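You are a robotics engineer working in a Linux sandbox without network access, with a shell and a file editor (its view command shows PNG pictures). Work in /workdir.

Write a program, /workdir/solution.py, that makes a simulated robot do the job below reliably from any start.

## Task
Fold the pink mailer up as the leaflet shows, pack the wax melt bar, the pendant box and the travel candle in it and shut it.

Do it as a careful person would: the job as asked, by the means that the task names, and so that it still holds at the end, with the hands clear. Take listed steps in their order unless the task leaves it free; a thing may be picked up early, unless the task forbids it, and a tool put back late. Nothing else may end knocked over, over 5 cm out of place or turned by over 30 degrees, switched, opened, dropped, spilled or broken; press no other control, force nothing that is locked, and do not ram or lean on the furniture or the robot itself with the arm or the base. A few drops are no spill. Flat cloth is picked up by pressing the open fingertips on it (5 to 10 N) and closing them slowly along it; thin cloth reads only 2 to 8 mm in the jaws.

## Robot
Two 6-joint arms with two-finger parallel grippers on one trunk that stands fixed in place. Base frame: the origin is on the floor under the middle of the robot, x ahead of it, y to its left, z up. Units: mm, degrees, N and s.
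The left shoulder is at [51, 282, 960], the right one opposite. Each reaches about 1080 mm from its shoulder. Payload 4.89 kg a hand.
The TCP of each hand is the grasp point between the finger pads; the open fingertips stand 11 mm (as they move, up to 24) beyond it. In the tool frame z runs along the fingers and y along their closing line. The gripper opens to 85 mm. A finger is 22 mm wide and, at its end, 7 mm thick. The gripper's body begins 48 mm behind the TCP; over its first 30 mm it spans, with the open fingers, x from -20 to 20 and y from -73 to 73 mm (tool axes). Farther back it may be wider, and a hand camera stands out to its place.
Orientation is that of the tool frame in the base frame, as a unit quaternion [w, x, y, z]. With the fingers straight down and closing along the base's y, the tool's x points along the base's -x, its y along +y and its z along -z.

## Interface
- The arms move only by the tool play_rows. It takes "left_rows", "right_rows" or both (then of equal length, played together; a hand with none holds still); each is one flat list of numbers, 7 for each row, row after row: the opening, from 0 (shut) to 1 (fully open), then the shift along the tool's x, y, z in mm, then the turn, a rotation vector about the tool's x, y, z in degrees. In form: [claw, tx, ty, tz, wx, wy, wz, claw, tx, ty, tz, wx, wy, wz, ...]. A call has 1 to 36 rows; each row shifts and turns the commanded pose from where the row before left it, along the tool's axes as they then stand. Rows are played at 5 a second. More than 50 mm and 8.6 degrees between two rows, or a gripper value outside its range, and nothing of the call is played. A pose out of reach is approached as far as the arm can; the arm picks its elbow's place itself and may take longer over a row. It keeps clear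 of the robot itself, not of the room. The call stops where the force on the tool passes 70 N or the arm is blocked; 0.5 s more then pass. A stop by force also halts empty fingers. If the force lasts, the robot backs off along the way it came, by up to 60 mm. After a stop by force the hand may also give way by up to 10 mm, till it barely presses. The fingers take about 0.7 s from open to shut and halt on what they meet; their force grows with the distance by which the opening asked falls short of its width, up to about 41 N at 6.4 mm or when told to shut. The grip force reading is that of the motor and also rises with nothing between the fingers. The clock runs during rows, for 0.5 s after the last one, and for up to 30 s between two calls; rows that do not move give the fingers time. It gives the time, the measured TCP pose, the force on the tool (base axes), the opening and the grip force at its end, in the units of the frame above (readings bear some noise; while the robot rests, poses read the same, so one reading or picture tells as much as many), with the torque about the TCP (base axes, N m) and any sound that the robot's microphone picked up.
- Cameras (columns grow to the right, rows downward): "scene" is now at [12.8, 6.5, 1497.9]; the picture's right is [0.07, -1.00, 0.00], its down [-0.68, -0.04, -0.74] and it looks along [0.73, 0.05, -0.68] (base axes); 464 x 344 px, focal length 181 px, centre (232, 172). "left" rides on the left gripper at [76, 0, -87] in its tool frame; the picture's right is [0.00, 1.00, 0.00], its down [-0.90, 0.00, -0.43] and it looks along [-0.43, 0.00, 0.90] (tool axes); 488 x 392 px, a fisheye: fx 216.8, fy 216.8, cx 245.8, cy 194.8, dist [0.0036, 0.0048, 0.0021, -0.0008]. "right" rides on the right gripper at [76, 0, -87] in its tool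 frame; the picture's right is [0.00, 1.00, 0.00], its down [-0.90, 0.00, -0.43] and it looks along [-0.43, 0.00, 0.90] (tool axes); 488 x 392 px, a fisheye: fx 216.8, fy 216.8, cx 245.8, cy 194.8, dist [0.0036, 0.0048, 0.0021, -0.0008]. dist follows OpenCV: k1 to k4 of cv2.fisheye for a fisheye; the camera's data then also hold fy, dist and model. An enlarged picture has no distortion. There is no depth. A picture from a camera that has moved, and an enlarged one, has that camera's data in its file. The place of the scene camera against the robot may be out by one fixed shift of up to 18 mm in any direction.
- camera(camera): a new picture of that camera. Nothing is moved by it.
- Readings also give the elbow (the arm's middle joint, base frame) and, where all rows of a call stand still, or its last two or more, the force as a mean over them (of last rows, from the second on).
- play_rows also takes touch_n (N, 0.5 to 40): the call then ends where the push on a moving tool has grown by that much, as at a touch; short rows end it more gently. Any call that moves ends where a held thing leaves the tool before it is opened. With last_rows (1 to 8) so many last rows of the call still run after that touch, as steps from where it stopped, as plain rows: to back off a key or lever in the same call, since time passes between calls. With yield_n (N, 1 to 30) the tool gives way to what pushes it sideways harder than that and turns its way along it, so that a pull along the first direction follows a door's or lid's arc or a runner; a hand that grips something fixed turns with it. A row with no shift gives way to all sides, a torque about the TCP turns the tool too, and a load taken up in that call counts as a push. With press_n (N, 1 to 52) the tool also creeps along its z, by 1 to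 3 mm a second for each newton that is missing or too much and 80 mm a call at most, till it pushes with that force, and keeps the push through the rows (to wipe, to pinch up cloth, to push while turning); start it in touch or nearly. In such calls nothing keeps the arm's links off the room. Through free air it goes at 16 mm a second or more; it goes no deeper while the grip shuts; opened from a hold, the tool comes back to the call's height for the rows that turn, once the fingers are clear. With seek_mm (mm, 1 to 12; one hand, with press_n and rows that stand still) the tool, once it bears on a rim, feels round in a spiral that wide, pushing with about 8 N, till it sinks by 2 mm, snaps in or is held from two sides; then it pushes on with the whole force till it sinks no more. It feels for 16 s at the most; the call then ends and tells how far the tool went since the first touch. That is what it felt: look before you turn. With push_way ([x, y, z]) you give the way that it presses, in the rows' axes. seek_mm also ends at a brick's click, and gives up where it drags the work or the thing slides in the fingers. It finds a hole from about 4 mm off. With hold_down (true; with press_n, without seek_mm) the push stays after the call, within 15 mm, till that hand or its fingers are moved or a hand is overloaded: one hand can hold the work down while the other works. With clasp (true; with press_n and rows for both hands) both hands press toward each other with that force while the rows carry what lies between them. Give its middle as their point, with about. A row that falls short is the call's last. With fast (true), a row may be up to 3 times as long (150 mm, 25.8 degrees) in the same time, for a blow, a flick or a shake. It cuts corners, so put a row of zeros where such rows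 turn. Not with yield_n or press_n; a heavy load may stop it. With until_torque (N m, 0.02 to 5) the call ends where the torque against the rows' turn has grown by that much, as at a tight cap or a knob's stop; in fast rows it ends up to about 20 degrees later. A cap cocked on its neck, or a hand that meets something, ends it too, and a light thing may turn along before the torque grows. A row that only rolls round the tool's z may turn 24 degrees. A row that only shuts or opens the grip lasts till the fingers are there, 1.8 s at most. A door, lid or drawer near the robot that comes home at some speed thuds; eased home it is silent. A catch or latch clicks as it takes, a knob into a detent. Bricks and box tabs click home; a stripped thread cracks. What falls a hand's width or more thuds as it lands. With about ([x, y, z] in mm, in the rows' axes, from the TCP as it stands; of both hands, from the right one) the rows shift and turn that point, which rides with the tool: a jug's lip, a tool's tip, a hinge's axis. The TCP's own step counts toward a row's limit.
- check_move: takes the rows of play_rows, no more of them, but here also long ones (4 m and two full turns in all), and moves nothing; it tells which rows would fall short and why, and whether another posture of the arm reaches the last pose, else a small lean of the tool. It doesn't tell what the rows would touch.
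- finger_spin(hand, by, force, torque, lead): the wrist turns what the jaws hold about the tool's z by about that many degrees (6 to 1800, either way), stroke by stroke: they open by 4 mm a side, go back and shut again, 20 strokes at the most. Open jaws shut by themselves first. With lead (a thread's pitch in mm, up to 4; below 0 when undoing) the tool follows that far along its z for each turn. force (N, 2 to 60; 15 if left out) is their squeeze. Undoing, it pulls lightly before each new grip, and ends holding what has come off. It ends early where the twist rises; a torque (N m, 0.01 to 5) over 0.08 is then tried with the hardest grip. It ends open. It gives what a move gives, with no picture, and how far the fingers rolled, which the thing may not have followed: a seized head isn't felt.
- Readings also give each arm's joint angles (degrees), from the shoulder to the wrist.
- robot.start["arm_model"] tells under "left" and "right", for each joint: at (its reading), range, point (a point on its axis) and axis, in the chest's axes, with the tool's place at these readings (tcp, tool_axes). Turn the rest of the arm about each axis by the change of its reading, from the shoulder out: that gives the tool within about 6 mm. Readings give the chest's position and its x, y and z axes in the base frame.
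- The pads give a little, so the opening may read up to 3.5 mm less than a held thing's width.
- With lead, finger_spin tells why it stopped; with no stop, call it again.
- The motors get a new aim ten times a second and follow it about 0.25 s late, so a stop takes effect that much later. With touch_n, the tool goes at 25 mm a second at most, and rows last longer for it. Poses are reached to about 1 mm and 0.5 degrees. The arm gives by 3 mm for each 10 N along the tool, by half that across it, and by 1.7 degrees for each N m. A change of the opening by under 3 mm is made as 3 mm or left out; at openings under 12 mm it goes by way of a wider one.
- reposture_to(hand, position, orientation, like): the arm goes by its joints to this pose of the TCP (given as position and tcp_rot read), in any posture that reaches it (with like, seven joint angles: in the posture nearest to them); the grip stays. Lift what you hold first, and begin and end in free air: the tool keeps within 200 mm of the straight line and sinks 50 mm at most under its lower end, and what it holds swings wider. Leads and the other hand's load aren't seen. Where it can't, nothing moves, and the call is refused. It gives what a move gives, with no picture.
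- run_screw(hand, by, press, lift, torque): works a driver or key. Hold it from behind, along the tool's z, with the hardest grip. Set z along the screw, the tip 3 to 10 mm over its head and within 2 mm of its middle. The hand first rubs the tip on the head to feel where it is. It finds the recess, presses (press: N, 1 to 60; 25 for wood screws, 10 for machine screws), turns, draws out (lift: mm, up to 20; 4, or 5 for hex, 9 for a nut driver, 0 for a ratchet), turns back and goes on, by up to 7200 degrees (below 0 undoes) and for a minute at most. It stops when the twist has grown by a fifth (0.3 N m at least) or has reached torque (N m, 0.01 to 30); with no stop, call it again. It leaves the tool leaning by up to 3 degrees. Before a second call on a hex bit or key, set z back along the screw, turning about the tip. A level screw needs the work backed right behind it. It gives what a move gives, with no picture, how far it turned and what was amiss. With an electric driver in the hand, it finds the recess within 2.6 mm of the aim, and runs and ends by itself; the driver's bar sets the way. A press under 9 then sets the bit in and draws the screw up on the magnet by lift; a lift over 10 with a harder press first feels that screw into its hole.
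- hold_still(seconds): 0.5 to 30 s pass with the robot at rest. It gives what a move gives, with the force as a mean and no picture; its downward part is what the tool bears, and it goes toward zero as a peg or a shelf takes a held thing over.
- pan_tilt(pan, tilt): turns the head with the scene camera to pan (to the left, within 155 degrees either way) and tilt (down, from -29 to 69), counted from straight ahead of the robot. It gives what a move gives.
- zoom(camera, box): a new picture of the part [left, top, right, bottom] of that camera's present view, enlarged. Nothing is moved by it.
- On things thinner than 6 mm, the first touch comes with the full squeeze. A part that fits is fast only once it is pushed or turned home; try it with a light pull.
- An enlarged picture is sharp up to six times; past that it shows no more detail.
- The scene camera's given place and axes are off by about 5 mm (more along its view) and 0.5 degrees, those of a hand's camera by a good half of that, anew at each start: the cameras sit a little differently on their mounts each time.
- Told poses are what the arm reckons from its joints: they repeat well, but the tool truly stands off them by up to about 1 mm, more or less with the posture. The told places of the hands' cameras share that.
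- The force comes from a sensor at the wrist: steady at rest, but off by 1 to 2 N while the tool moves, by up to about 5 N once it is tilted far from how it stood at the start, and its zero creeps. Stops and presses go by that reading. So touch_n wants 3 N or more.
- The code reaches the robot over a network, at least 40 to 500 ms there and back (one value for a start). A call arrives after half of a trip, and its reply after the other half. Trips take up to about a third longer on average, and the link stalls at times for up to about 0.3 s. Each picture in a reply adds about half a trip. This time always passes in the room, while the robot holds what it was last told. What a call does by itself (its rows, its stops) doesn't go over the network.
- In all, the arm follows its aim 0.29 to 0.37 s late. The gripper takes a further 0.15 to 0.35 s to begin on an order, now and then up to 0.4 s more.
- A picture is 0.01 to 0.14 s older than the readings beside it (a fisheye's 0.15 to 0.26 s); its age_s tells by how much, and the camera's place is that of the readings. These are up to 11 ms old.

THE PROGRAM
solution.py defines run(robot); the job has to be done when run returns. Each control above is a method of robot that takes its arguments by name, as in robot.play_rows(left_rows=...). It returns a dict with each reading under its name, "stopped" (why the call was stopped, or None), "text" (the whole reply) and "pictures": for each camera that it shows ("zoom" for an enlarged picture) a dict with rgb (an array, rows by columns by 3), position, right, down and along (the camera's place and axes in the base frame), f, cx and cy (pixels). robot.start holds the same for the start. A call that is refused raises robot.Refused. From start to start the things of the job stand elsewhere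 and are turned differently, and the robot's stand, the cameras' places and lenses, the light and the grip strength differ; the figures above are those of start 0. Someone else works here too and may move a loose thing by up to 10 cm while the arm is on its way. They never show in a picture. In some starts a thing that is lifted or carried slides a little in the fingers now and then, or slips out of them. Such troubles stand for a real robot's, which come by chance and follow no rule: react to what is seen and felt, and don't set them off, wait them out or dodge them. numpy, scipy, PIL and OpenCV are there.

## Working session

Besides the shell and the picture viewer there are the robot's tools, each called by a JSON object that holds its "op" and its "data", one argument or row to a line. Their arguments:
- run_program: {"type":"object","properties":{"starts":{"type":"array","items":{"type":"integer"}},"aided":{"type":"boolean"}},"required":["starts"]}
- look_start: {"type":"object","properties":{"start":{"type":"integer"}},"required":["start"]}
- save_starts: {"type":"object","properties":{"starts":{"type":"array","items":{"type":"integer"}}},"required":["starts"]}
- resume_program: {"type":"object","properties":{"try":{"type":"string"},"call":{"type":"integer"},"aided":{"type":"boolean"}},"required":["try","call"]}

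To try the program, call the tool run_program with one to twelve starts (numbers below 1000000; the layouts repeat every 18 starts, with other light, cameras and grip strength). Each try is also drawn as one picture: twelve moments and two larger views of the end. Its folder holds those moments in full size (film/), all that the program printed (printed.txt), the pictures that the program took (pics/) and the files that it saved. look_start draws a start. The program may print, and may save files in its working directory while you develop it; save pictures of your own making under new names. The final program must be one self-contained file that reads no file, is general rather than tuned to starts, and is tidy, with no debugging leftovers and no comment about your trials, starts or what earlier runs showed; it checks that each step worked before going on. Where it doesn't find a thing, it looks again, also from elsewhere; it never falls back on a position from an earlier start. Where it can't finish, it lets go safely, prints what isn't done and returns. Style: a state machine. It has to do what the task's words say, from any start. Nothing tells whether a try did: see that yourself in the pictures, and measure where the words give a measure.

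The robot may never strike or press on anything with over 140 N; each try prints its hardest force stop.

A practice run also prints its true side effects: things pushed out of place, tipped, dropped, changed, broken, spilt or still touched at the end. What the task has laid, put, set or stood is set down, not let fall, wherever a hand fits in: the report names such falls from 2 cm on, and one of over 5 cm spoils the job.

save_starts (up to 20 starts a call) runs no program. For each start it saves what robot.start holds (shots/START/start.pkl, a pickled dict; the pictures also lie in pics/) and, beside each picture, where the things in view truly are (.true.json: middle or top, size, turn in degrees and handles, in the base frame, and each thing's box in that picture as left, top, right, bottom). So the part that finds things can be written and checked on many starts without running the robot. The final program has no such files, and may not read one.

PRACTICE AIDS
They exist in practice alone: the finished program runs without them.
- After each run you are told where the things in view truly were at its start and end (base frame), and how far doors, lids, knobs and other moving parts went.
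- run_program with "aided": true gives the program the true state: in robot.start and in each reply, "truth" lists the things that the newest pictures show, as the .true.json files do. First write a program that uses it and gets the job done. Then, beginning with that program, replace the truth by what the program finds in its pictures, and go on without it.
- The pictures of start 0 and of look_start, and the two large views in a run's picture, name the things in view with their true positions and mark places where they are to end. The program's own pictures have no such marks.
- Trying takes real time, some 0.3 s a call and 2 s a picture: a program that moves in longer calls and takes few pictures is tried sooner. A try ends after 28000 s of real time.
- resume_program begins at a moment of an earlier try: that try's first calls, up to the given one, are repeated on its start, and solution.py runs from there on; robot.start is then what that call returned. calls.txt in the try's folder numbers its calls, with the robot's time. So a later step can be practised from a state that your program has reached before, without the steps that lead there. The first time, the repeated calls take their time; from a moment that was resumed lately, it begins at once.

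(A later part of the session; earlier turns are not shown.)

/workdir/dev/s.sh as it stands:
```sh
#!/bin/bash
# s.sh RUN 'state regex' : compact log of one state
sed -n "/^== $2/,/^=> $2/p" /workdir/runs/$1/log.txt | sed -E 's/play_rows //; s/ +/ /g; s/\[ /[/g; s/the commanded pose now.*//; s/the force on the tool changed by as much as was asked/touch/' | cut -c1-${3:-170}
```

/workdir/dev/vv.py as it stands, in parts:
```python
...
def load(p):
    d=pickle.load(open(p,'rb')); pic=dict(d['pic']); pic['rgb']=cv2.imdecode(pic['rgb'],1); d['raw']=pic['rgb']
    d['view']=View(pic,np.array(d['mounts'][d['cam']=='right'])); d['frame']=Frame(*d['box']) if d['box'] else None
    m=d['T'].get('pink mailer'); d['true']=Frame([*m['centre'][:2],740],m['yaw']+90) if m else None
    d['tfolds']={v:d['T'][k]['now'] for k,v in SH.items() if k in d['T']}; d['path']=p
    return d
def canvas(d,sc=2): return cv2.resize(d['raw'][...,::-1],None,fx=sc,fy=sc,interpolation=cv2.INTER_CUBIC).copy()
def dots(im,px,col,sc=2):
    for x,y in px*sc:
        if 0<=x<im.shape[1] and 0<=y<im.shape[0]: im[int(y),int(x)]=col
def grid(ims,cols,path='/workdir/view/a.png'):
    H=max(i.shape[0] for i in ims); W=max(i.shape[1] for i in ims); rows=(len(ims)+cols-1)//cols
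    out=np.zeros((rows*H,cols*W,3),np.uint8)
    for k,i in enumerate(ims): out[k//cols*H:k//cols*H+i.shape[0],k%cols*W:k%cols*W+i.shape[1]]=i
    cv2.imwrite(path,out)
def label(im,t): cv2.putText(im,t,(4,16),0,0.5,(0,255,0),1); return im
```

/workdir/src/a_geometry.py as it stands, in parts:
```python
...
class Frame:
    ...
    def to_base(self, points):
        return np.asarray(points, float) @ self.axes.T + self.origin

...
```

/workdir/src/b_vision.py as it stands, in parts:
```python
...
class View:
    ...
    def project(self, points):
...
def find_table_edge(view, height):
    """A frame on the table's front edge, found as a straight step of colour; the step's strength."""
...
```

{"op": "run_program", "data": {
  "starts": [5,10,13,16,17,11],
  "aided": true
}}

```text
start 5: the program ran to its end; ended at 98 s after 44 calls; force stops 0; side effects: none; picture: runs/040_start5/film.png
truly, at the start (base frame, mm): pink mailer middle [728.0, 232.0, 741.0], turned -113.0 degrees; wax melt bar middle [922.0, -84.0, 752.0], turned -66.0 degrees; pink mailer inside top [732.0, 230.0, 743.0], turned -113.0 degrees; pendant box middle [843.0, -114.0, 752.0], turned -73.0 degrees; travel candle middle [763.0, -145.0, 752.0], turned -63.0 degrees; pink mailer front wall middle [648.0, 267.0, 741.0], turned to 0.0 degrees (shut 90.0, open 0.0); pink mailer left front ear middle [694.0, 371.0, 741.0], turned to -0.0 degrees (shut 90.0, open 0.0); pink mailer right front ear middle [604.0, 162.0, 741.0], turned to -0.0 degrees (shut 90.0, open 0.0); pink mailer left outer wall middle [779.0, 349.0, 741.0], turned to -0.0 degrees (shut 90.0, open 0.0); pink mailer left wall top middle [794.0, 383.0, 741.0], turned to 0.0 degrees (shut 90.0,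 open 0.0); pink mailer right outer wall middle [678.0, 115.0, 741.0], turned to -0.0 degrees (shut 90.0, open 0.0); pink mailer left inner wall middle [808.0, 417.0, 741.0], turned to 0.0 degrees (shut 90.0, open 0.0); pink mailer back wall middle [809.0, 197.0, 741.0], turned to -0.0 degrees (shut 90.0, open 0.0); pink mailer left back ear middle [853.0, 302.0, 741.0], turned to 0.0 degrees (shut 90.0, open 0.0); pink mailer right inner wall middle [648.0, 47.0, 741.0], turned to 0.0 degrees (shut 90.0, open 0.0); pink mailer right wall top middle [663.0, 80.0, 741.0], turned to 0.0 degrees (shut 90.0, open 0.0)
truly, at the end (base frame, mm): pink mailer middle [579.0, 252.0, 741.0], turned -89.0 degrees; wax melt bar middle [922.0, -84.0, 752.0], turned -66.0 degrees; pink mailer inside top [583.0, 252.0, 743.0], turned -89.0 degrees; pendant box middle [843.0, -114.0, 752.0], turned -73.0 degrees; travel candle middle [763.0, -145.0, 752.0], turned -63.0 degrees; pink mailer left lid wing middle [751.0, 363.0, 742.0], turned to 0.0 degrees (shut 90.0, open 0.0); pink mailer left back ear middle [663.0, 368.0, 742.0], turned to 0.1 degrees (shut 90.0, open 0.0); pink mailer front wall middle [492.0, 250.0, 740.0], turned to 0.0 degrees (shut 90.0, open 0.0); pink mailer right front ear middle [496.0, 136.0, 740.0], turned to 0.0 degrees (shut 90.0, open 0.0); pink mailer tuck flap middle [836.0, 258.0, 742.0], turned to 0.0 degrees (shut 90.0, open 0.0); pink mailer left inner wall middle [574.0, 453.0, 741.0], turned to 0.0 degrees (shut 90.0, open 0.0); pink mailer lid middle [754.0, 256.0, 742.0], turned to 0.1 degrees (shut 90.0, open 0.0); pink mailer left wall top middle [575.0, 417.0, 741.0], turned to 0.0 degrees (shut 90.0, open 0.0); pink mailer left outer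 wall middle [576.0, 379.0, 741.0], turned to -0.0 degrees (shut 90.0, open 0.0); pink mailer left front ear middle [490.0, 363.0, 740.0], turned to 0.0 degrees (shut 90.0, open 0.0); pink mailer back wall middle [668.0, 254.0, 742.0], turned to -0.8 degrees (shut 90.0, open 0.0)
truly, parts that move: pink mailer front wall turns from 90 (shut) to 0 (open) degrees: 0 at the start, 0 to 0 on the way, 0 at the end; pink mailer left front ear turns from 90 (shut) to 0 (open) degrees: -0 at the start, -0 to -0 on the way, 0 at the end; pink mailer right front ear turns from 90 (shut) to 0 (open) degrees: -0 at the start, -0 to -0 on the way, 0 at the end; pink mailer left outer wall turns from 90 (shut) to 0 (open) degrees: -0 at the start, -0 to -0 on the way, -0 at the end; pink mailer left wall top turns from 90 (shut) to 0 (open) degrees: 0 at the start, 0 to 0 on the way, 0 at the end; pink mailer right outer wall turns from 90 (shut) to 0 (open) degrees: -0 at the start, -0 to -0 on the way, 0 at the end; pink mailer left inner wall turns from 90 (shut) to 0 (open) degrees: 0 at the start, 0 to 0 on the way, 0 at the end; pink mailer back wall turns from 90 (shut) to 0 (open) degrees: -0 at the start, -0.8 to -0 on the way, -0.8 at the end
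Could not fold the back wall: row 1 steps farther than a row can; nothing moved
Not done: fold the back wall; fold the front wall; fold the left back ear; fold the left front ear; pass the front wall to the left hand; fold the right back ear; fold the right front ear; roll the right side wall over; lock the right side wall; pass the front wall to the right hand; roll the left side wall over; lock the left side wall; set the box on the table; take the wax melt bar; lay the wax melt bar in; push the wax melt bar aside; take the pendant box; lay the pendant box in; push the pendant box aside; take the travel candle; lay the travel candle in; fold the right wing; pass the rim to the right hand; fold the left wing; fold the tuck flap; shut the lid; clear the hands.

start 10: the program ran to its end; ended at 394 s after 199 calls; force stops 0; side effects: none; picture: runs/040_start10/film.png
truly, at the start (base frame, mm): pink mailer middle [768.0, 226.0, 741.0], turned -123.0 degrees; wax melt bar middle [986.0, -119.0, 752.0], turned -78.0 degrees; pink mailer inside top [771.0, 224.0, 743.0], turned -123.0 degrees; pendant box middle [902.0, -133.0, 752.0], turned -85.0 degrees; travel candle middle [819.0, -146.0, 752.0], turned -75.0 degrees; pink mailer front wall middle [694.0, 274.0, 741.0], turned to 0.0 degrees (shut 90.0, open 0.0); pink mailer left front ear middle [758.0, 369.0, 741.0], turned to -0.0 degrees (shut 90.0, open 0.0); pink mailer right inner wall middle [658.0, 58.0, 741.0], turned to 0.0 degrees (shut 90.0, open 0.0); pink mailer right front ear middle [633.0, 179.0, 741.0], turned to -0.0 degrees (shut 90.0, open 0.0); pink mailer left outer wall middle [838.0, 333.0, 741.0], turned to -0.0 degrees (shut 90.0, open 0.0); pink mailer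 right outer wall middle [698.0, 120.0, 741.0], turned to -0.0 degrees (shut 90.0, open 0.0); pink mailer right wall top middle [678.0, 89.0, 741.0], turned to 0.0 degrees (shut 90.0, open 0.0); pink mailer left wall top middle [858.0, 364.0, 741.0], turned to 0.0 degrees (shut 90.0, open 0.0); pink mailer back wall middle [842.0, 178.0, 741.0], turned to -0.0 degrees (shut 90.0, open 0.0); order tray middle [902.0, -133.0, 745.0], turned -81.0 degrees; pink mailer left back ear middle [903.0, 274.0, 741.0], turned to 0.0 degrees (shut 90.0, open 0.0)
truly, at the end (base frame, mm): pink mailer middle [665.0, 248.0, 742.0], turned -94.0 degrees; wax melt bar middle [986.0, -119.0, 752.0], turned -78.0 degrees; pink mailer inside top [669.0, 247.0, 743.0], turned -94.0 degrees; pendant box middle [902.0, -133.0, 752.0], turned -85.0 degrees; travel candle middle [819.0, -146.0, 752.0], turned -75.0 degrees; pink mailer back wall middle [753.0, 242.0, 742.0], turned to -0.0 degrees (shut 90.0, open 0.0); pink mailer front wall middle [577.0, 253.0, 742.0], turned to 0.0 degrees (shut 90.0, open 0.0); pink mailer left outer wall middle [673.0, 375.0, 742.0], turned to 0.0 degrees (shut 90.0, open 0.0); pink mailer right outer wall middle [657.0, 120.0, 742.0], turned to 0.0 degrees (shut 90.0, open 0.0); pink mailer left back ear middle [758.0, 356.0, 742.0], turned to 0.0 degrees (shut 90.0, open 0.0); pink mailer right back ear middle [744.0, 129.0, 742.0], turned to 0.0 degrees (shut 90.0, open 0.0); pink mailer left front ear middle [585.0, 366.0, 742.0], turned to 0.0 degrees (shut 90.0, open 0.0); pink mailer right front ear middle [571.0, 139.0, 742.0], turned to 0.0 degrees (shut 90.0, open 0.0); pink mailer lid middle [839.0, 237.0, 742.0], turned to -0.0 degrees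 (shut 90.0, open 0.0); pink mailer left wall top middle [675.0, 412.0, 742.0], turned to -0.0 degrees (shut 90.0, open 0.0); pink mailer right wall top middle [655.0, 83.0, 742.0], turned to 0.0 degrees (shut 90.0, open 0.0)
truly, parts that move: pink mailer front wall turns from 90 (shut) to 0 (open) degrees: 0 at the start, 0 to 0.1 on the way, 0 at the end; pink mailer left front ear turns from 90 (shut) to 0 (open) degrees: -0 at the start, -0 to -0 on the way, 0 at the end; pink mailer right inner wall turns from 90 (shut) to 0 (open) degrees: 0 at the start, 0 to 0 on the way, -0 at the end; pink mailer right front ear turns from 90 (shut) to 0 (open) degrees: -0 at the start, -0 to -0 on the way, 0 at the end; pink mailer left outer wall turns from 90 (shut) to 0 (open) degrees: -0 at the start, -0 to -0 on the way, 0 at the end; pink mailer right outer wall turns from 90 (shut) to 0 (open) degrees: -0 at the start, -0 to -0 on the way, 0 at the end; pink mailer right wall top turns from 90 (shut) to 0 (open) degrees: 0 at the start, 0 to 0 on the way, 0 at the end; pink mailer left wall top turns from 90 (shut) to 0 (open) degrees: 0 at the start, 0 to 0 on the way, -0 at the end
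Did not manage to draw the blank to the table's edge (try 1).
Did not manage to draw the blank to the table's edge (try 2).
Did not manage to draw the blank to the table's edge (try 3).
Did not manage to draw the blank to the table's edge (try 4).
Not done: draw the blank to the table's edge; fold the back wall; fold the front wall; fold the left back ear; fold the left front ear; pass the front wall to the left hand; fold the right back ear; fold the right front ear; roll the right side wall over; lock the right side wall; pass the front wall to the right hand; roll the left side wall over; lock the left side wall; set the box on the table; take the wax melt bar; lay the wax melt bar in; push the wax melt bar aside; take the pendant box; lay the pendant box in; push the pendant box aside; take the travel candle; lay the travel candle in; fold the right wing; pass the rim to the right hand; fold the left wing; fold the tuck flap; shut the lid; clear the hands.

start 13: the program ran to its end; ended at 385 s after 199 calls; force stops 0; side effects: none; picture: runs/040_start13/film.png
truly, at the start (base frame, mm): pink mailer middle [732.0, 306.0, 741.0], turned -76.0 degrees; wax melt bar middle [725.0, -94.0, 752.0], turned 15.0 degrees; pink mailer inside top [735.0, 307.0, 743.0], turned -76.0 degrees; pendant box middle [742.0, -177.0, 752.0], turned 8.0 degrees; travel candle middle [760.0, -260.0, 752.0], turned 18.0 degrees; order tray middle [742.0, -177.0, 745.0], turned 12.0 degrees; pink mailer left front ear middle [620.0, 395.0, 741.0], turned to -0.0 degrees (shut 90.0, open 0.0); pink mailer front wall middle [647.0, 285.0, 741.0], turned to 0.0 degrees (shut 90.0, open 0.0); pink mailer left outer wall middle [700.0, 430.0, 741.0],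 turned to -0.0 degrees (shut 90.0, open 0.0); pink mailer left wall top middle [691.0, 466.0, 741.0], turned to 0.0 degrees (shut 90.0, open 0.0); pink mailer left inner wall middle [682.0, 502.0, 741.0], turned to 0.0 degrees (shut 90.0, open 0.0); pink mailer right front ear middle [676.0, 175.0, 741.0], turned to -0.0 degrees (shut 90.0, open 0.0); pink mailer left back ear middle [787.0, 438.0, 741.0], turned to 0.0 degrees (shut 90.0, open 0.0); pink mailer back wall middle [817.0, 328.0, 741.0], turned to -0.0 degrees (shut 90.0, open 0.0); pink mailer right outer wall middle [763.0, 183.0, 741.0], turned to -0.0 degrees (shut 90.0, open 0.0); pink mailer right wall top middle [772.0, 147.0, 741.0], turned to 0.0 degrees (shut 90.0, open 0.0)
truly, at the end (base frame, mm): pink mailer middle [665.0, 267.0, 741.0], turned -89.0 degrees; wax melt bar middle [725.0, -94.0, 752.0], turned 15.0 degrees; pink mailer inside top [669.0, 267.0, 743.0], turned -89.0 degrees; pendant box middle [742.0, -177.0, 752.0], turned 8.0 degrees; travel candle middle [760.0, -260.0, 752.0], turned 18.0 degrees; pink mailer back wall middle [753.0, 269.0, 742.0], turned to 0.0 degrees (shut 90.0, open 0.0); pink mailer front wall middle [578.0, 265.0, 742.0], turned to 0.0 degrees (shut 90.0, open 0.0); pink mailer left outer wall middle [663.0, 394.0, 742.0], turned to 0.0 degrees (shut 90.0, open 0.0); pink mailer right outer wall middle [668.0, 139.0, 742.0], turned to 0.0 degrees (shut 90.0, open 0.0); pink mailer left back ear middle [750.0, 382.0, 742.0], turned to 0.0 degrees (shut 90.0, open 0.0); pink mailer right back ear middle [754.0, 155.0, 742.0], turned to 0.0 degrees (shut 90.0, open 0.0); pink mailer left front ear middle [577.0, 379.0, 742.0], turned to 0.0 degrees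 (shut 90.0, open 0.0); pink mailer right front ear middle [581.0, 151.0, 742.0], turned to 0.0 degrees (shut 90.0, open 0.0); pink mailer lid middle [840.0, 270.0, 742.0], turned to -0.0 degrees (shut 90.0, open 0.0); pink mailer left wall top middle [662.0, 432.0, 742.0], turned to -0.0 degrees (shut 90.0, open 0.0); pink mailer right wall top middle [668.0, 102.0, 742.0], turned to -0.0 degrees (shut 90.0, open 0.0)
truly, parts that move: pink mailer left front ear turns from 90 (shut) to 0 (open) degrees: -0 at the start, -0 to -0 on the way, 0 at the end; pink mailer front wall turns from 90 (shut) to 0 (open) degrees: 0 at the start, 0 to 0.1 on the way, 0 at the end; pink mailer left outer wall turns from 90 (shut) to 0 (open) degrees: -0 at the start, -0 to -0 on the way, 0 at the end; pink mailer left wall top turns from 90 (shut) to 0 (open) degrees: 0 at the start, 0 to 0 on the way, -0 at the end; pink mailer left inner wall turns from 90 (shut) to 0 (open) degrees: 0 at the start, 0 to 0 on the way, -0 at the end; pink mailer right front ear turns from 90 (shut) to 0 (open) degrees: -0 at the start, -0 to -0 on the way, 0 at the end; pink mailer left back ear turns from 90 (shut) to 0 (open) degrees: 0 at the start, 0 to 0 on the way, 0 at the end; pink mailer back wall turns from 90 (shut) to 0 (open) degrees: -0 at the start, -0 to -0 on the way, 0 at the end
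Did not manage to draw the blank to the table's edge (try 1).
Did not manage to draw the blank to the table's edge (try 2).
Did not manage to draw the blank to the table's edge (try 3).
Did not manage to draw the blank to the table's edge (try 4).
Not done: draw the blank to the table's edge; fold the back wall; fold the front wall; fold the left back ear; fold the left front ear; pass the front wall to the left hand; fold the right back ear; fold the right front ear; roll the right side wall over; lock the right side wall; pass the front wall to the right hand; roll the left side wall over; lock the left side wall; set the box on the table; take the wax melt bar; lay the wax melt bar in; push the wax melt bar aside; take the pendant box; lay the pendant box in; push the pendant box aside; take the travel candle; lay the travel candle in; fold the right wing; pass the rim to the right hand; fold the left wing; fold the tuck flap; shut the lid; clear the hands.

start 16: the program ran to its end; ended at 772 s after 296 calls; force stops 0; side effects: none; picture: runs/040_start16/film.png
truly, at the start (base frame, mm): pink mailer middle [768.0, 235.0, 741.0], turned -106.0 degrees; wax melt bar middle [779.0, -254.0, 752.0], turned -171.0 degrees; pink mailer inside top [772.0, 234.0, 743.0], turned -106.0 degrees; pendant box middle [769.0, -169.0, 752.0], turned -178.0 degrees; travel candle middle [760.0, -85.0, 752.0], turned -168.0 degrees; pink mailer front wall middle [684.0, 260.0, 741.0], turned to 0.0 degrees (shut 90.0, open 0.0); pink mailer right front ear middle [653.0, 150.0, 741.0], turned to -0.0 degrees (shut 90.0, open 0.0); pink mailer left front ear middle [717.0, 369.0, 741.0], turned to -0.0 degrees (shut 90.0, open 0.0); pink mailer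 right outer wall middle [732.0, 113.0, 741.0], turned to -0.0 degrees (shut 90.0, open 0.0); pink mailer right wall top middle [722.0, 77.0, 741.0], turned to 0.0 degrees (shut 90.0, open 0.0); pink mailer right inner wall middle [711.0, 42.0, 741.0], turned to 0.0 degrees (shut 90.0, open 0.0); pink mailer left outer wall middle [804.0, 358.0, 741.0], turned to -0.0 degrees (shut 90.0, open 0.0); pink mailer back wall middle [852.0, 211.0, 741.0], turned to -0.0 degrees (shut 90.0, open 0.0); pink mailer right back ear middle [819.0, 102.0, 741.0], turned to 0.0 degrees (shut 90.0, open 0.0); pink mailer left wall top middle [814.0, 394.0, 741.0], turned to 0.0 degrees (shut 90.0, open 0.0); order tray middle [769.0, -169.0, 745.0], turned -174.0 degrees
truly, at the end (base frame, mm): pink mailer left wall top middle [700.0, 259.0, 810.0], turned to 89.3 degrees (shut 90.0, open 0.0); pink mailer lid middle [699.0, 169.0, 807.0], turned to 91.4 degrees (shut 90.0, open 0.0); pink mailer right wall top middle [696.0, 79.0, 810.0], turned to 86.3 degrees (shut 90.0, open 0.0); pink mailer left inner wall middle [700.0, 255.0, 776.0], turned to 90.1 degrees (shut 90.0, open 0.0); pink mailer left outer wall middle [700.0, 262.0, 776.0], turned to 89.6 degrees (shut 90.0, open 0.0); pink mailer front wall middle [644.0, 170.0, 775.0], turned to 89.3 degrees (shut 90.0, open 0.0); pink mailer back wall middle [752.0, 168.0, 776.0], turned to 91.1 degrees (shut 90.0, open 0.0); pink mailer right outer wall middle [696.0, 75.0, 776.0], turned to 89.6 degrees (shut 90.0, open 0.0); pink mailer right lid wing middle [698.0, 89.0, 782.0], turned to 94.4 degrees (shut 90.0, open 0.0); pink mailer right inner wall middle [697.0, 83.0, 777.0], turned to 93.1 degrees (shut 90.0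, open 0.0); order tray middle [769.0, -169.0, 745.0], turned -174.0 degrees
truly, parts that move: pink mailer front wall turns from 90 (shut) to 0 (open) degrees: 0 at the start, -3 to 89.8 on the way, 89.3 at the end; pink mailer right front ear turns from 90 (shut) to 0 (open) degrees: -0 at the start, -0 to 154 on the way, 89.9 at the end; pink mailer left front ear turns from 90 (shut) to 0 (open) degrees: -0 at the start, -0 to 153 on the way, 89.5 at the end; pink mailer right outer wall turns from 90 (shut) to 0 (open) degrees: -0 at the start, -0 to 90.4 on the way, 89.6 at the end; pink mailer right wall top turns from 90 (shut) to 0 (open) degrees: 0 at the start, 0 to 98.6 on the way, 86.3 at the end; pink mailer right inner wall turns from 90 (shut) to 0 (open) degrees: 0 at the start, 0 to 109 on the way, 93.1 at the end; pink mailer left outer wall turns from 90 (shut) to 0 (open) degrees: -0 at the start, -0 to 90.4 on the way, 89.6 at the end; pink mailer back wall turns from 90 (shut) to 0 (open) degrees: -0 at the start, -0.3 to 159.7 on the way, 91.1 at the end
The mailer is folded, packed and shut.

start 17: the program ran to its end; ended at 768 s after 295 calls; force stops 0; side effects: none; picture: runs/040_start17/film.png
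truly, at the start (base frame, mm): pink mailer middle [733.0, 248.0, 741.0], turned -87.0 degrees; wax melt bar middle [733.0, -96.0, 752.0], turned 78.0 degrees; pink mailer inside top [737.0, 248.0, 743.0], turned -87.0 degrees; pendant box middle [815.0, -119.0, 752.0], turned 71.0 degrees; travel candle middle [897.0, -141.0, 752.0], turned 81.0 degrees; pink mailer left front ear middle [640.0, 356.0, 741.0], turned to -0.0 degrees (shut 90.0, open 0.0); pink mailer front wall middle [645.0, 243.0, 741.0], turned to 0.0 degrees (shut 90.0, open 0.0); pink mailer left outer wall middle [726.0, 375.0, 741.0], turned to -0.0 degrees (shut 90.0, open 0.0); pink mailer left wall top middle [723.0, 412.0, 741.0], turned to 0.0 degrees (shut 90.0, open 0.0); pink mailer left inner wall middle [721.0, 449.0, 741.0], turned to 0.0 degrees (shut 90.0, open 0.0); pink mailer left back ear middle [813.0, 367.0, 741.0], turned to 0.0 degrees (shut 90.0, open 0.0); pink mailer right front ear middle [653.0, 129.0, 741.0], turned to -0.0 degrees (shut 90.0, open 0.0); pink mailer back wall middle [821.0, 253.0, 741.0], turned to -0.0 degrees (shut 90.0, open 0.0); pink mailer right outer wall middle [741.0, 121.0, 741.0], turned to -0.0 degrees (shut 90.0, open 0.0); pink mailer right wall top middle [743.0, 83.0, 741.0], turned to 0.0 degrees (shut 90.0, open 0.0); pink mailer right back ear middle [826.0, 139.0, 741.0], turned to 0.0 degrees (shut 90.0, open 0.0)
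truly, at the end (base frame, mm): pink mailer left wall top middle [700.0, 259.0, 810.0], turned to 87.6 degrees (shut 90.0, open 0.0); pink mailer lid middle [699.0, 169.0, 807.0], turned to 91.4 degrees (shut 90.0, open 0.0); pink mailer right wall top middle [697.0, 79.0, 810.0], turned to 86.6 degrees (shut 90.0, open 0.0); pink mailer left inner wall middle [700.0, 255.0, 776.0], turned to 91.8 degrees (shut 90.0, open 0.0); pink mailer left outer wall middle [700.0, 262.0, 776.0], turned to 89.6 degrees (shut 90.0, open 0.0); pink mailer front wall middle [644.0, 170.0, 775.0], turned to 89.3 degrees (shut 90.0, open 0.0); pink mailer back wall middle [752.0, 168.0, 776.0], turned to 91.0 degrees (shut 90.0, open 0.0); pink mailer right outer wall middle [697.0, 75.0, 776.0], turned to 89.6 degrees (shut 90.0, open 0.0); pink mailer right lid wing middle [699.0, 89.0, 782.0], turned to 94.0 degrees (shut 90.0, open 0.0); pink mailer right inner wall middle [697.0, 82.0, 776.0], turned to 92.8 degrees (shut 90.0, open 0.0); order tray middle [815.0, -119.0, 745.0], turned 75.0 degrees
truly, parts that move: pink mailer left front ear turns from 90 (shut) to 0 (open) degrees: -0 at the start, -0 to 152.7 on the way, 89.5 at the end; pink mailer front wall turns from 90 (shut) to 0 (open) degrees: 0 at the start, -3.4 to 89.9 on the way, 89.3 at the end; pink mailer left outer wall turns from 90 (shut) to 0 (open) degrees: -0 at the start, -2.2 to 90.4 on the way, 89.6 at the end; pink mailer left wall top turns from 90 (shut) to 0 (open) degrees: 0 at the start, 0 to 99.5 on the way, 87.6 at the end; pink mailer left inner wall turns from 90 (shut) to 0 (open) degrees: 0 at the start, 0 to 109.4 on the way, 91.8 at the end; pink mailer left back ear turns from 90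 (shut) to 0 (open) degrees: 0 at the start, -72.8 to 157.5 on the way, 89.5 at the end; pink mailer right front ear turns from 90 (shut) to 0 (open) degrees: -0 at the start, -0 to 155.8 on the way, 89.9 at the end; pink mailer back wall turns from 90 (shut) to 0 (open) degrees: -0 at the start, -0.5 to 159.5 on the way, 91 at the end
The mailer is folded, packed and shut.

start 11: the program ran to its end; ended at 865 s after 295 calls; force stops 0; side effects: none; picture: runs/040_start11/film.png
truly, at the start (base frame, mm): pink mailer middle [747.0, 59.0, 741.0], turned -85.0 degrees; wax melt bar middle [742.0, -408.0, 752.0], turned -170.0 degrees; pink mailer inside top [751.0, 60.0, 743.0], turned -85.0 degrees; pendant box middle [732.0, -324.0, 752.0], turned -177.0 degrees; travel candle middle [723.0, -240.0, 752.0], turned -167.0 degrees; pink mailer front wall middle [660.0, 51.0, 741.0], turned to 0.0 degrees (shut 90.0, open 0.0); pink mailer left front ear middle [650.0, 165.0, 741.0], turned to -0.0 degrees (shut 90.0, open 0.0); pink mailer right front ear middle [672.0, -62.0, 741.0], turned to -0.0 degrees (shut 90.0, open 0.0); pink mailer left outer wall middle [735.0, 186.0, 741.0], turned to -0.0 degrees (shut 90.0, open 0.0); order tray middle [732.0, -324.0, 745.0], turned -173.0 degrees; pink mailer left wall top middle [732.0, 224.0, 741.0], turned to 0.0 degrees (shut 90.0, open 0.0); pink mailer left inner wall middle [728.0, 260.0, 741.0], turned to 0.0 degrees (shut 90.0, open 0.0); pink mailer right outer wall middle [759.0, -68.0, 741.0], turned to -0.0 degrees (shut 90.0, open 0.0); pink mailer left back ear middle [823.0, 181.0, 741.0], turned to 0.0 degrees (shut 90.0, open 0.0); pink mailer back wall middle [835.0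, 68.0, 741.0], turned to -0.0 degrees (shut 90.0, open 0.0); pink mailer right wall top middle [763.0, -105.0, 741.0], turned to 0.0 degrees (shut 90.0, open 0.0)
truly, at the end (base frame, mm): pink mailer left wall top middle [701.0, 261.0, 810.0], turned to 81.3 degrees (shut 90.0, open 0.0); pink mailer lid middle [700.0, 170.0, 807.0], turned to 91.4 degrees (shut 90.0, open 0.0); pink mailer right wall top middle [698.0, 80.0, 810.0], turned to 84.9 degrees (shut 90.0, open 0.0); pink mailer left inner wall middle [701.0, 257.0, 777.0], turned to 98.0 degrees (shut 90.0, open 0.0); pink mailer left outer wall middle [701.0, 264.0, 776.0], turned to 89.7 degrees (shut 90.0, open 0.0); pink mailer front wall middle [645.0, 171.0, 775.0], turned to 89.3 degrees (shut 90.0, open 0.0); pink mailer back wall middle [753.0, 169.0, 776.0], turned to 91.1 degrees (shut 90.0, open 0.0); pink mailer right outer wall middle [698.0, 77.0, 776.0], turned to 89.6 degrees (shut 90.0, open 0.0); pink mailer right lid wing middle [700.0, 90.0, 782.0], turned to 93.6 degrees (shut 90.0, open 0.0); pink mailer right inner wall middle [698.0, 84.0, 777.0], turned to 94.5 degrees (shut 90.0, open 0.0); order tray middle [733.0, -324.0, 745.0], turned -173.0 degrees
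truly, parts that move: pink mailer front wall turns from 90 (shut) to 0 (open) degrees: 0 at the start, -3 to 89.9 on the way, 89.3 at the end; pink mailer left front ear turns from 90 (shut) to 0 (open) degrees: -0 at the start, -0 to 153 on the way, 89.5 at the end; pink mailer right front ear turns from 90 (shut) to 0 (open) degrees: -0 at the start, -0 to 151.8 on the way, 89.6 at the end; pink mailer left outer wall turns from 90 (shut) to 0 (open) degrees: -0 at the start, -0.5 to 90.4 on the way, 89.7 at the end; pink mailer left wall top turns from 90 (shut) to 0 (open) degrees: 0 at the start, 0 to 99.5 on the way, 81.3 at the end; pink mailer left inner wall turns from 90 (shut) to 0 (open) degrees: 0 at the start, 0 to 109.2 on the way, 98 at the end; pink mailer right outer wall turns from 90 (shut) to 0 (open) degrees: -0 at the start, -0 to 90.4 on the way, 89.6 at the end; pink mailer left back ear turns from 90 (shut) to 0 (open) degrees: 0 at the start, -72.3 to 156.7 on the way, 89.5 at the end
The mailer is folded, packed and shut.
```

```bash
cd /workdir; for s in 5 10 13; do echo "--- $s"; grep -e "edge \[" -e "^=>" runs/040_start$s/log.txt | cut -c1-150 | head -12; done; dev/s.sh 040_start13 "draw the blank to" 110 | grep -v -e search -e camera | head -32;  tail -8 runs/040_start5/log.txt | cut -c1-200
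```

```text
--- 5
=> find the blank: True 1s real 7  box [728. 232.] -23 z741 t0 err [ 2.9  3.8 -6.1] -0.6
   edge [525.4 235.1 733.1] -0.50 strength 0.26
=> find the table's edge: True 7s real 13  box [728. 232.] -23 z741 t0 err [ 4.4  3.9 -6.9] -0.5
=> draw the blank near: True 26s real 43  box [589. 254.] -2 z741 t1 err [ 5.8  2.1 -7.7] 0.1
   edge [518.4 235.7 739.3] -0.75 strength 0.26
=> calibrate the cameras: True 57s real 83  box [589. 254.] -2 z741 t1 err [ 0.2 -0.3 -0.7] -0.3
=> draw the blank to the table's edge: True 73s real 107  box [579. 252.] 1 z741 t1 err [ 1.5  0.2 -0.6] -0.1
--- 10
=> find the blank: True 2s real 8  box [768. 226.] -33 z741 t0 err [0.6 2.9 1.3] -0.1
   edge [607.3 228.7 740.8] 0.25 strength 0.48
=> find the table's edge: True 7s real 14  box [768. 226.] -33 z741 t0 err [1.3 2.7 0.8] -0.1
=> draw the blank near: True 27s real 49  box [675. 251.] -8 z741 t0 err [ 3.   1.5 -0.1] 0.1
   edge [603.3 229.  740.1] 0.00 strength 0.47
=> calibrate the cameras: True 60s real 87  box [675. 251.] -8 z741 t0 err [0.4 0.3 0.1] 0.1
=> draw the blank to the table's edge: False 142s real 212  box [666. 247.] -4 z742 t0 err [-0.8  0.7 -0.2] 4.0
=> draw the blank to the table's edge: False 223s real 323  box [665. 248.] -4 z742 t0 err [ 0.3 -0.2 -0.3] 4.0
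=> draw the blank to the table's edge: False 304s real 433  box [665. 247.] -4 z742 t0 err [ 0.2  0.8 -0.3] 4.0
=> draw the blank to the table's edge: False 385s real 551  box [665. 248.] -4 z742 t0 err [ 0.3 -0.2 -0.2] 4.0
--- 13
=> find the blank: True 1s real 5  box [732. 306.] 14 z741 t0 err [0.9 2.2 6.7] 0.3
   edge [607.4 308.9 746.3] -0.50 strength 0.55
=> find the table's edge: True 7s real 12  box [732. 306.] 14 z741 t0 err [1.9 1.8 6.3] 0.3
=> draw the blank near: True 26s real 38  box [675. 271.] 5 z742 t0 err [2.2 1.4 5.1] -0.2
   edge [606.4 309.6 740. ] -1.50 strength 0.54
=> calibrate the cameras: True 58s real 79  box [675. 271.] 5 z742 t0 err [0.4 0.4 0. ] -0.9
=> draw the blank to the table's edge: False 140s real 203  box [666. 267.] 2 z741 t0 err [1.4 0.8 0. ] -3.5
=> draw the blank to the table's edge: False 220s real 321  box [666. 267.] 1 z742 t0 err [ 1.4  0.8 -0.1] -2.5
=> draw the blank to the table's edge: False 298s real 441  box [666. 267.] 1 z741 t0 err [1.4 0.8 0.2] -2.5
=> draw the blank to the table's edge: False 376s real 550  box [665. 267.] 1 z741 t0 err [2.4 0.8 0.2] -2.5
== draw the blank to the table's edge (after call 27)
 28 62s l 9r tips[15.5 0. 199.9] F[-0.1 -0.2 -0.1] gap 85.3 grip 0 | 
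 align [676.6 271.6 740. ] 4.0 moved [1.3 0.1 0. ] share 0.91
 30 65s l 5r tips[15.1 -0.1 24.2] F[0.1 0.2 0.3] gap 85.3 grip 0 | 
 31 68s l 23r tips[15. 0.1 3.3] F[-0.2 0.4 0.6] gap 85.3 grip 0 touch_n=4 | stopped in row 13 (left hand): tou
 32 70s l 3r tips[15. -0. 3.] F[-3.6 0.8 11.5] gap 85.7 grip 0 press_n=10 | 
 33 72s l 4r tips[5.1 -5.7 2.7] F[1.5 2.6 8.9] gap 86.0 grip 2 press_n=10 | 
 34 73s l 1r tips[2.3 -6.3 23.8] F[-0.2 0.1 -0.1] gap 85.3 grip 0 | 
 35 76s l 7r tips[15.1 -0.3 199.7] F[0. 0.2 -0.2] gap 85.3 grip 0 | 
 align [670.5 268.3 740. ] 1.8 moved [-2.6 6.6 0. ] share 0.92
 37 78s l 5r tips[14.9 -0.5 24. ] F[-0.1 0.3 -0.3] gap 85.3 grip 0 | 
 38 82s l 23r tips[15.1 -0.2 3.3] F[0. 0. 0.7] gap 85.3 grip 0 touch_n=4 | stopped in row 13 (left hand): touc
 39 83s l 3r tips[15.1 -0.2 3.1] F[-3.5 0.6 11.2] gap 85.7 grip 0 press_n=10 | 
 40 85s l 3r tips[12.1 -1.7 2.7] F[0.9 2. 9.6] gap 85.7 grip 1 press_n=10 | 
 41 86s l 1r tips[8.7 -1.6 22.7] F[-0.2 0.1 0. ] gap 85.3 grip 0 | 
 42 89s l 7r tips[14.8 -0.7 201.1] F[-0.2 0.1 -0.4] gap 85.3 grip 0 | 
 align [669.7 267.8 740.1] 1.5 moved [-3.5 6.1 0. ] share 0.94
 44 92s l 5r tips[15.3 -0.2 25.7] F[-0.1 0.2 0.1] gap 85.3 grip 0 | 
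 45 95s l 23r tips[15.5 -0.2 3.2] F[-0.1 0. 0.7] gap 85.3 grip 0 touch_n=4 | stopped in row 14 (left hand): to
 46 97s l 3r tips[15.5 -0.2 3. ] F[-3.2 0.5 11.3] gap 85.7 grip 0 press_n=10 | 
 47 98s l 3r tips[12.3 -1.5 2.9] F[0.7 2. 9.6] gap 85.7 grip 1 press_n=10 | 
 48 100s l 1r tips[10.4 -0.2 23. ] F[-0.2 0.2 -0.5] gap 85.3 grip 0 | 
 49 102s l 7r tips[14.4 0.3 200.5] F[-0.3 0.1 -0.4] gap 85.3 grip 0 | 
 align [668.6 267.8 740.1] 1.2 moved [1.4 5.9 0. ] share 0.93
 51 105s l 5r tips[15.3 -0.3 25.7] F[0. 0.3 0.5] gap 85.3 grip 0 | 
 52 108s l 23r tips[15.7 -0.4 3.1] F[0.1 0. 0.8] gap 85.3 grip 0 touch_n=4 | stopped in row 14 (left hand): to
 53 110s l 3r tips[15.7 -0.5 2.9] F[-2.9 0.6 11.2] gap 85.7 grip 1 press_n=10 | 
 54 112s l 3r tips[14.6 -1.4 3. ] F[1.6 1.4 8.3] gap 85.7 grip 1 press_n=10 | 
 55 113s l 1r tips[11.3 -1.4 23.3] F[-0.2 0.3 -0.2] gap 85.3 grip 0 | 
 56 116s l 7r tips[15.1 -0.1 199.7] F[-0.2 0.1 -0.3] gap 85.3 grip 0 | 
 align [668.2 267.7 740. ] 1.2 moved [1. 5.9 0. ] share 0.93
 58 118s l 5r tips[15.6 0.3 24.8] F[-0.2 0.3 0. ] gap 85.3 grip 0 | 
   SHORT [-37.4 -39.   87.4]
  39 88s play_rows r 36r tips[-146.5  -38.3   99.7] F[-1.  -0.5  1.1] gap 50.8 grip 0  | 
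   SHORT [-16.2 -17.7  47. ]
  40 91s play_rows l 1r tips[239.  127.9  39.2] F[2.3 1.8 1.9] gap 16.8 grip 0  | 
  41 93s play_rows l 9r tips[231.7 211.4  72.8] F[2.9 1.7 1.9] gap 16.8 grip 0  | 
  42 95s play_rows r 1r tips[-149.5  -38.3  102.3] F[-1.1 -0.5  0.8] gap 67.5 grip 0  | 
  43 98s play_rows r 9r tips[-219.1  -37.7  160.3] F[-0.4 -0.4  0.6] gap 67.5 grip 0  | 
 melt[ 337. -342.   12.]-67t0 box[ 258. -371.   12.]-74t0 candle[ 177. -400.   12.]-64t0
```

```bash
cd /workdir; python3 - <<'E'
exec(open('/workdir/dev/vv.py').read())
ims=[]
for s in (5,10,13,16,17,11):
    d=load(f'/workdir/runs/040_start{s}/v004.pkl'); im=canvas(d,1); v=d['view']
    e,st=find_table_edge(v,740); print(s,e.origin,e.yaw,round(st,2),v.eye)
    dots(im,v.project(e.to_base([[0,y,0] for y in range(-300,301,10)])),(0,0,255),1)
    ims.append(label(im,str(s)))
grid(ims,3)
E
```

```text
5 [527.4 235.  740. ] -0.5 0.26 [ 647.4  234.  1089.5]
10 [607.3 228.7 740. ] 0.25 0.48 [ 683.3  229.  1099. ]
13 [606.4 308.9 740. ] -0.5 0.54 [ 646.4  308.6 1103.9]
16 [603.2 234.3 740. ] 0.0 0.53 [ 679.2  234.3 1102. ]
17 [607.3 251.  740. ] -0.25 0.55 [ 648.3  250.8 1107.8]
11 [602.   60.5 740. ] -0.75 0.59 [ 656.    59.8 1100.1]
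```

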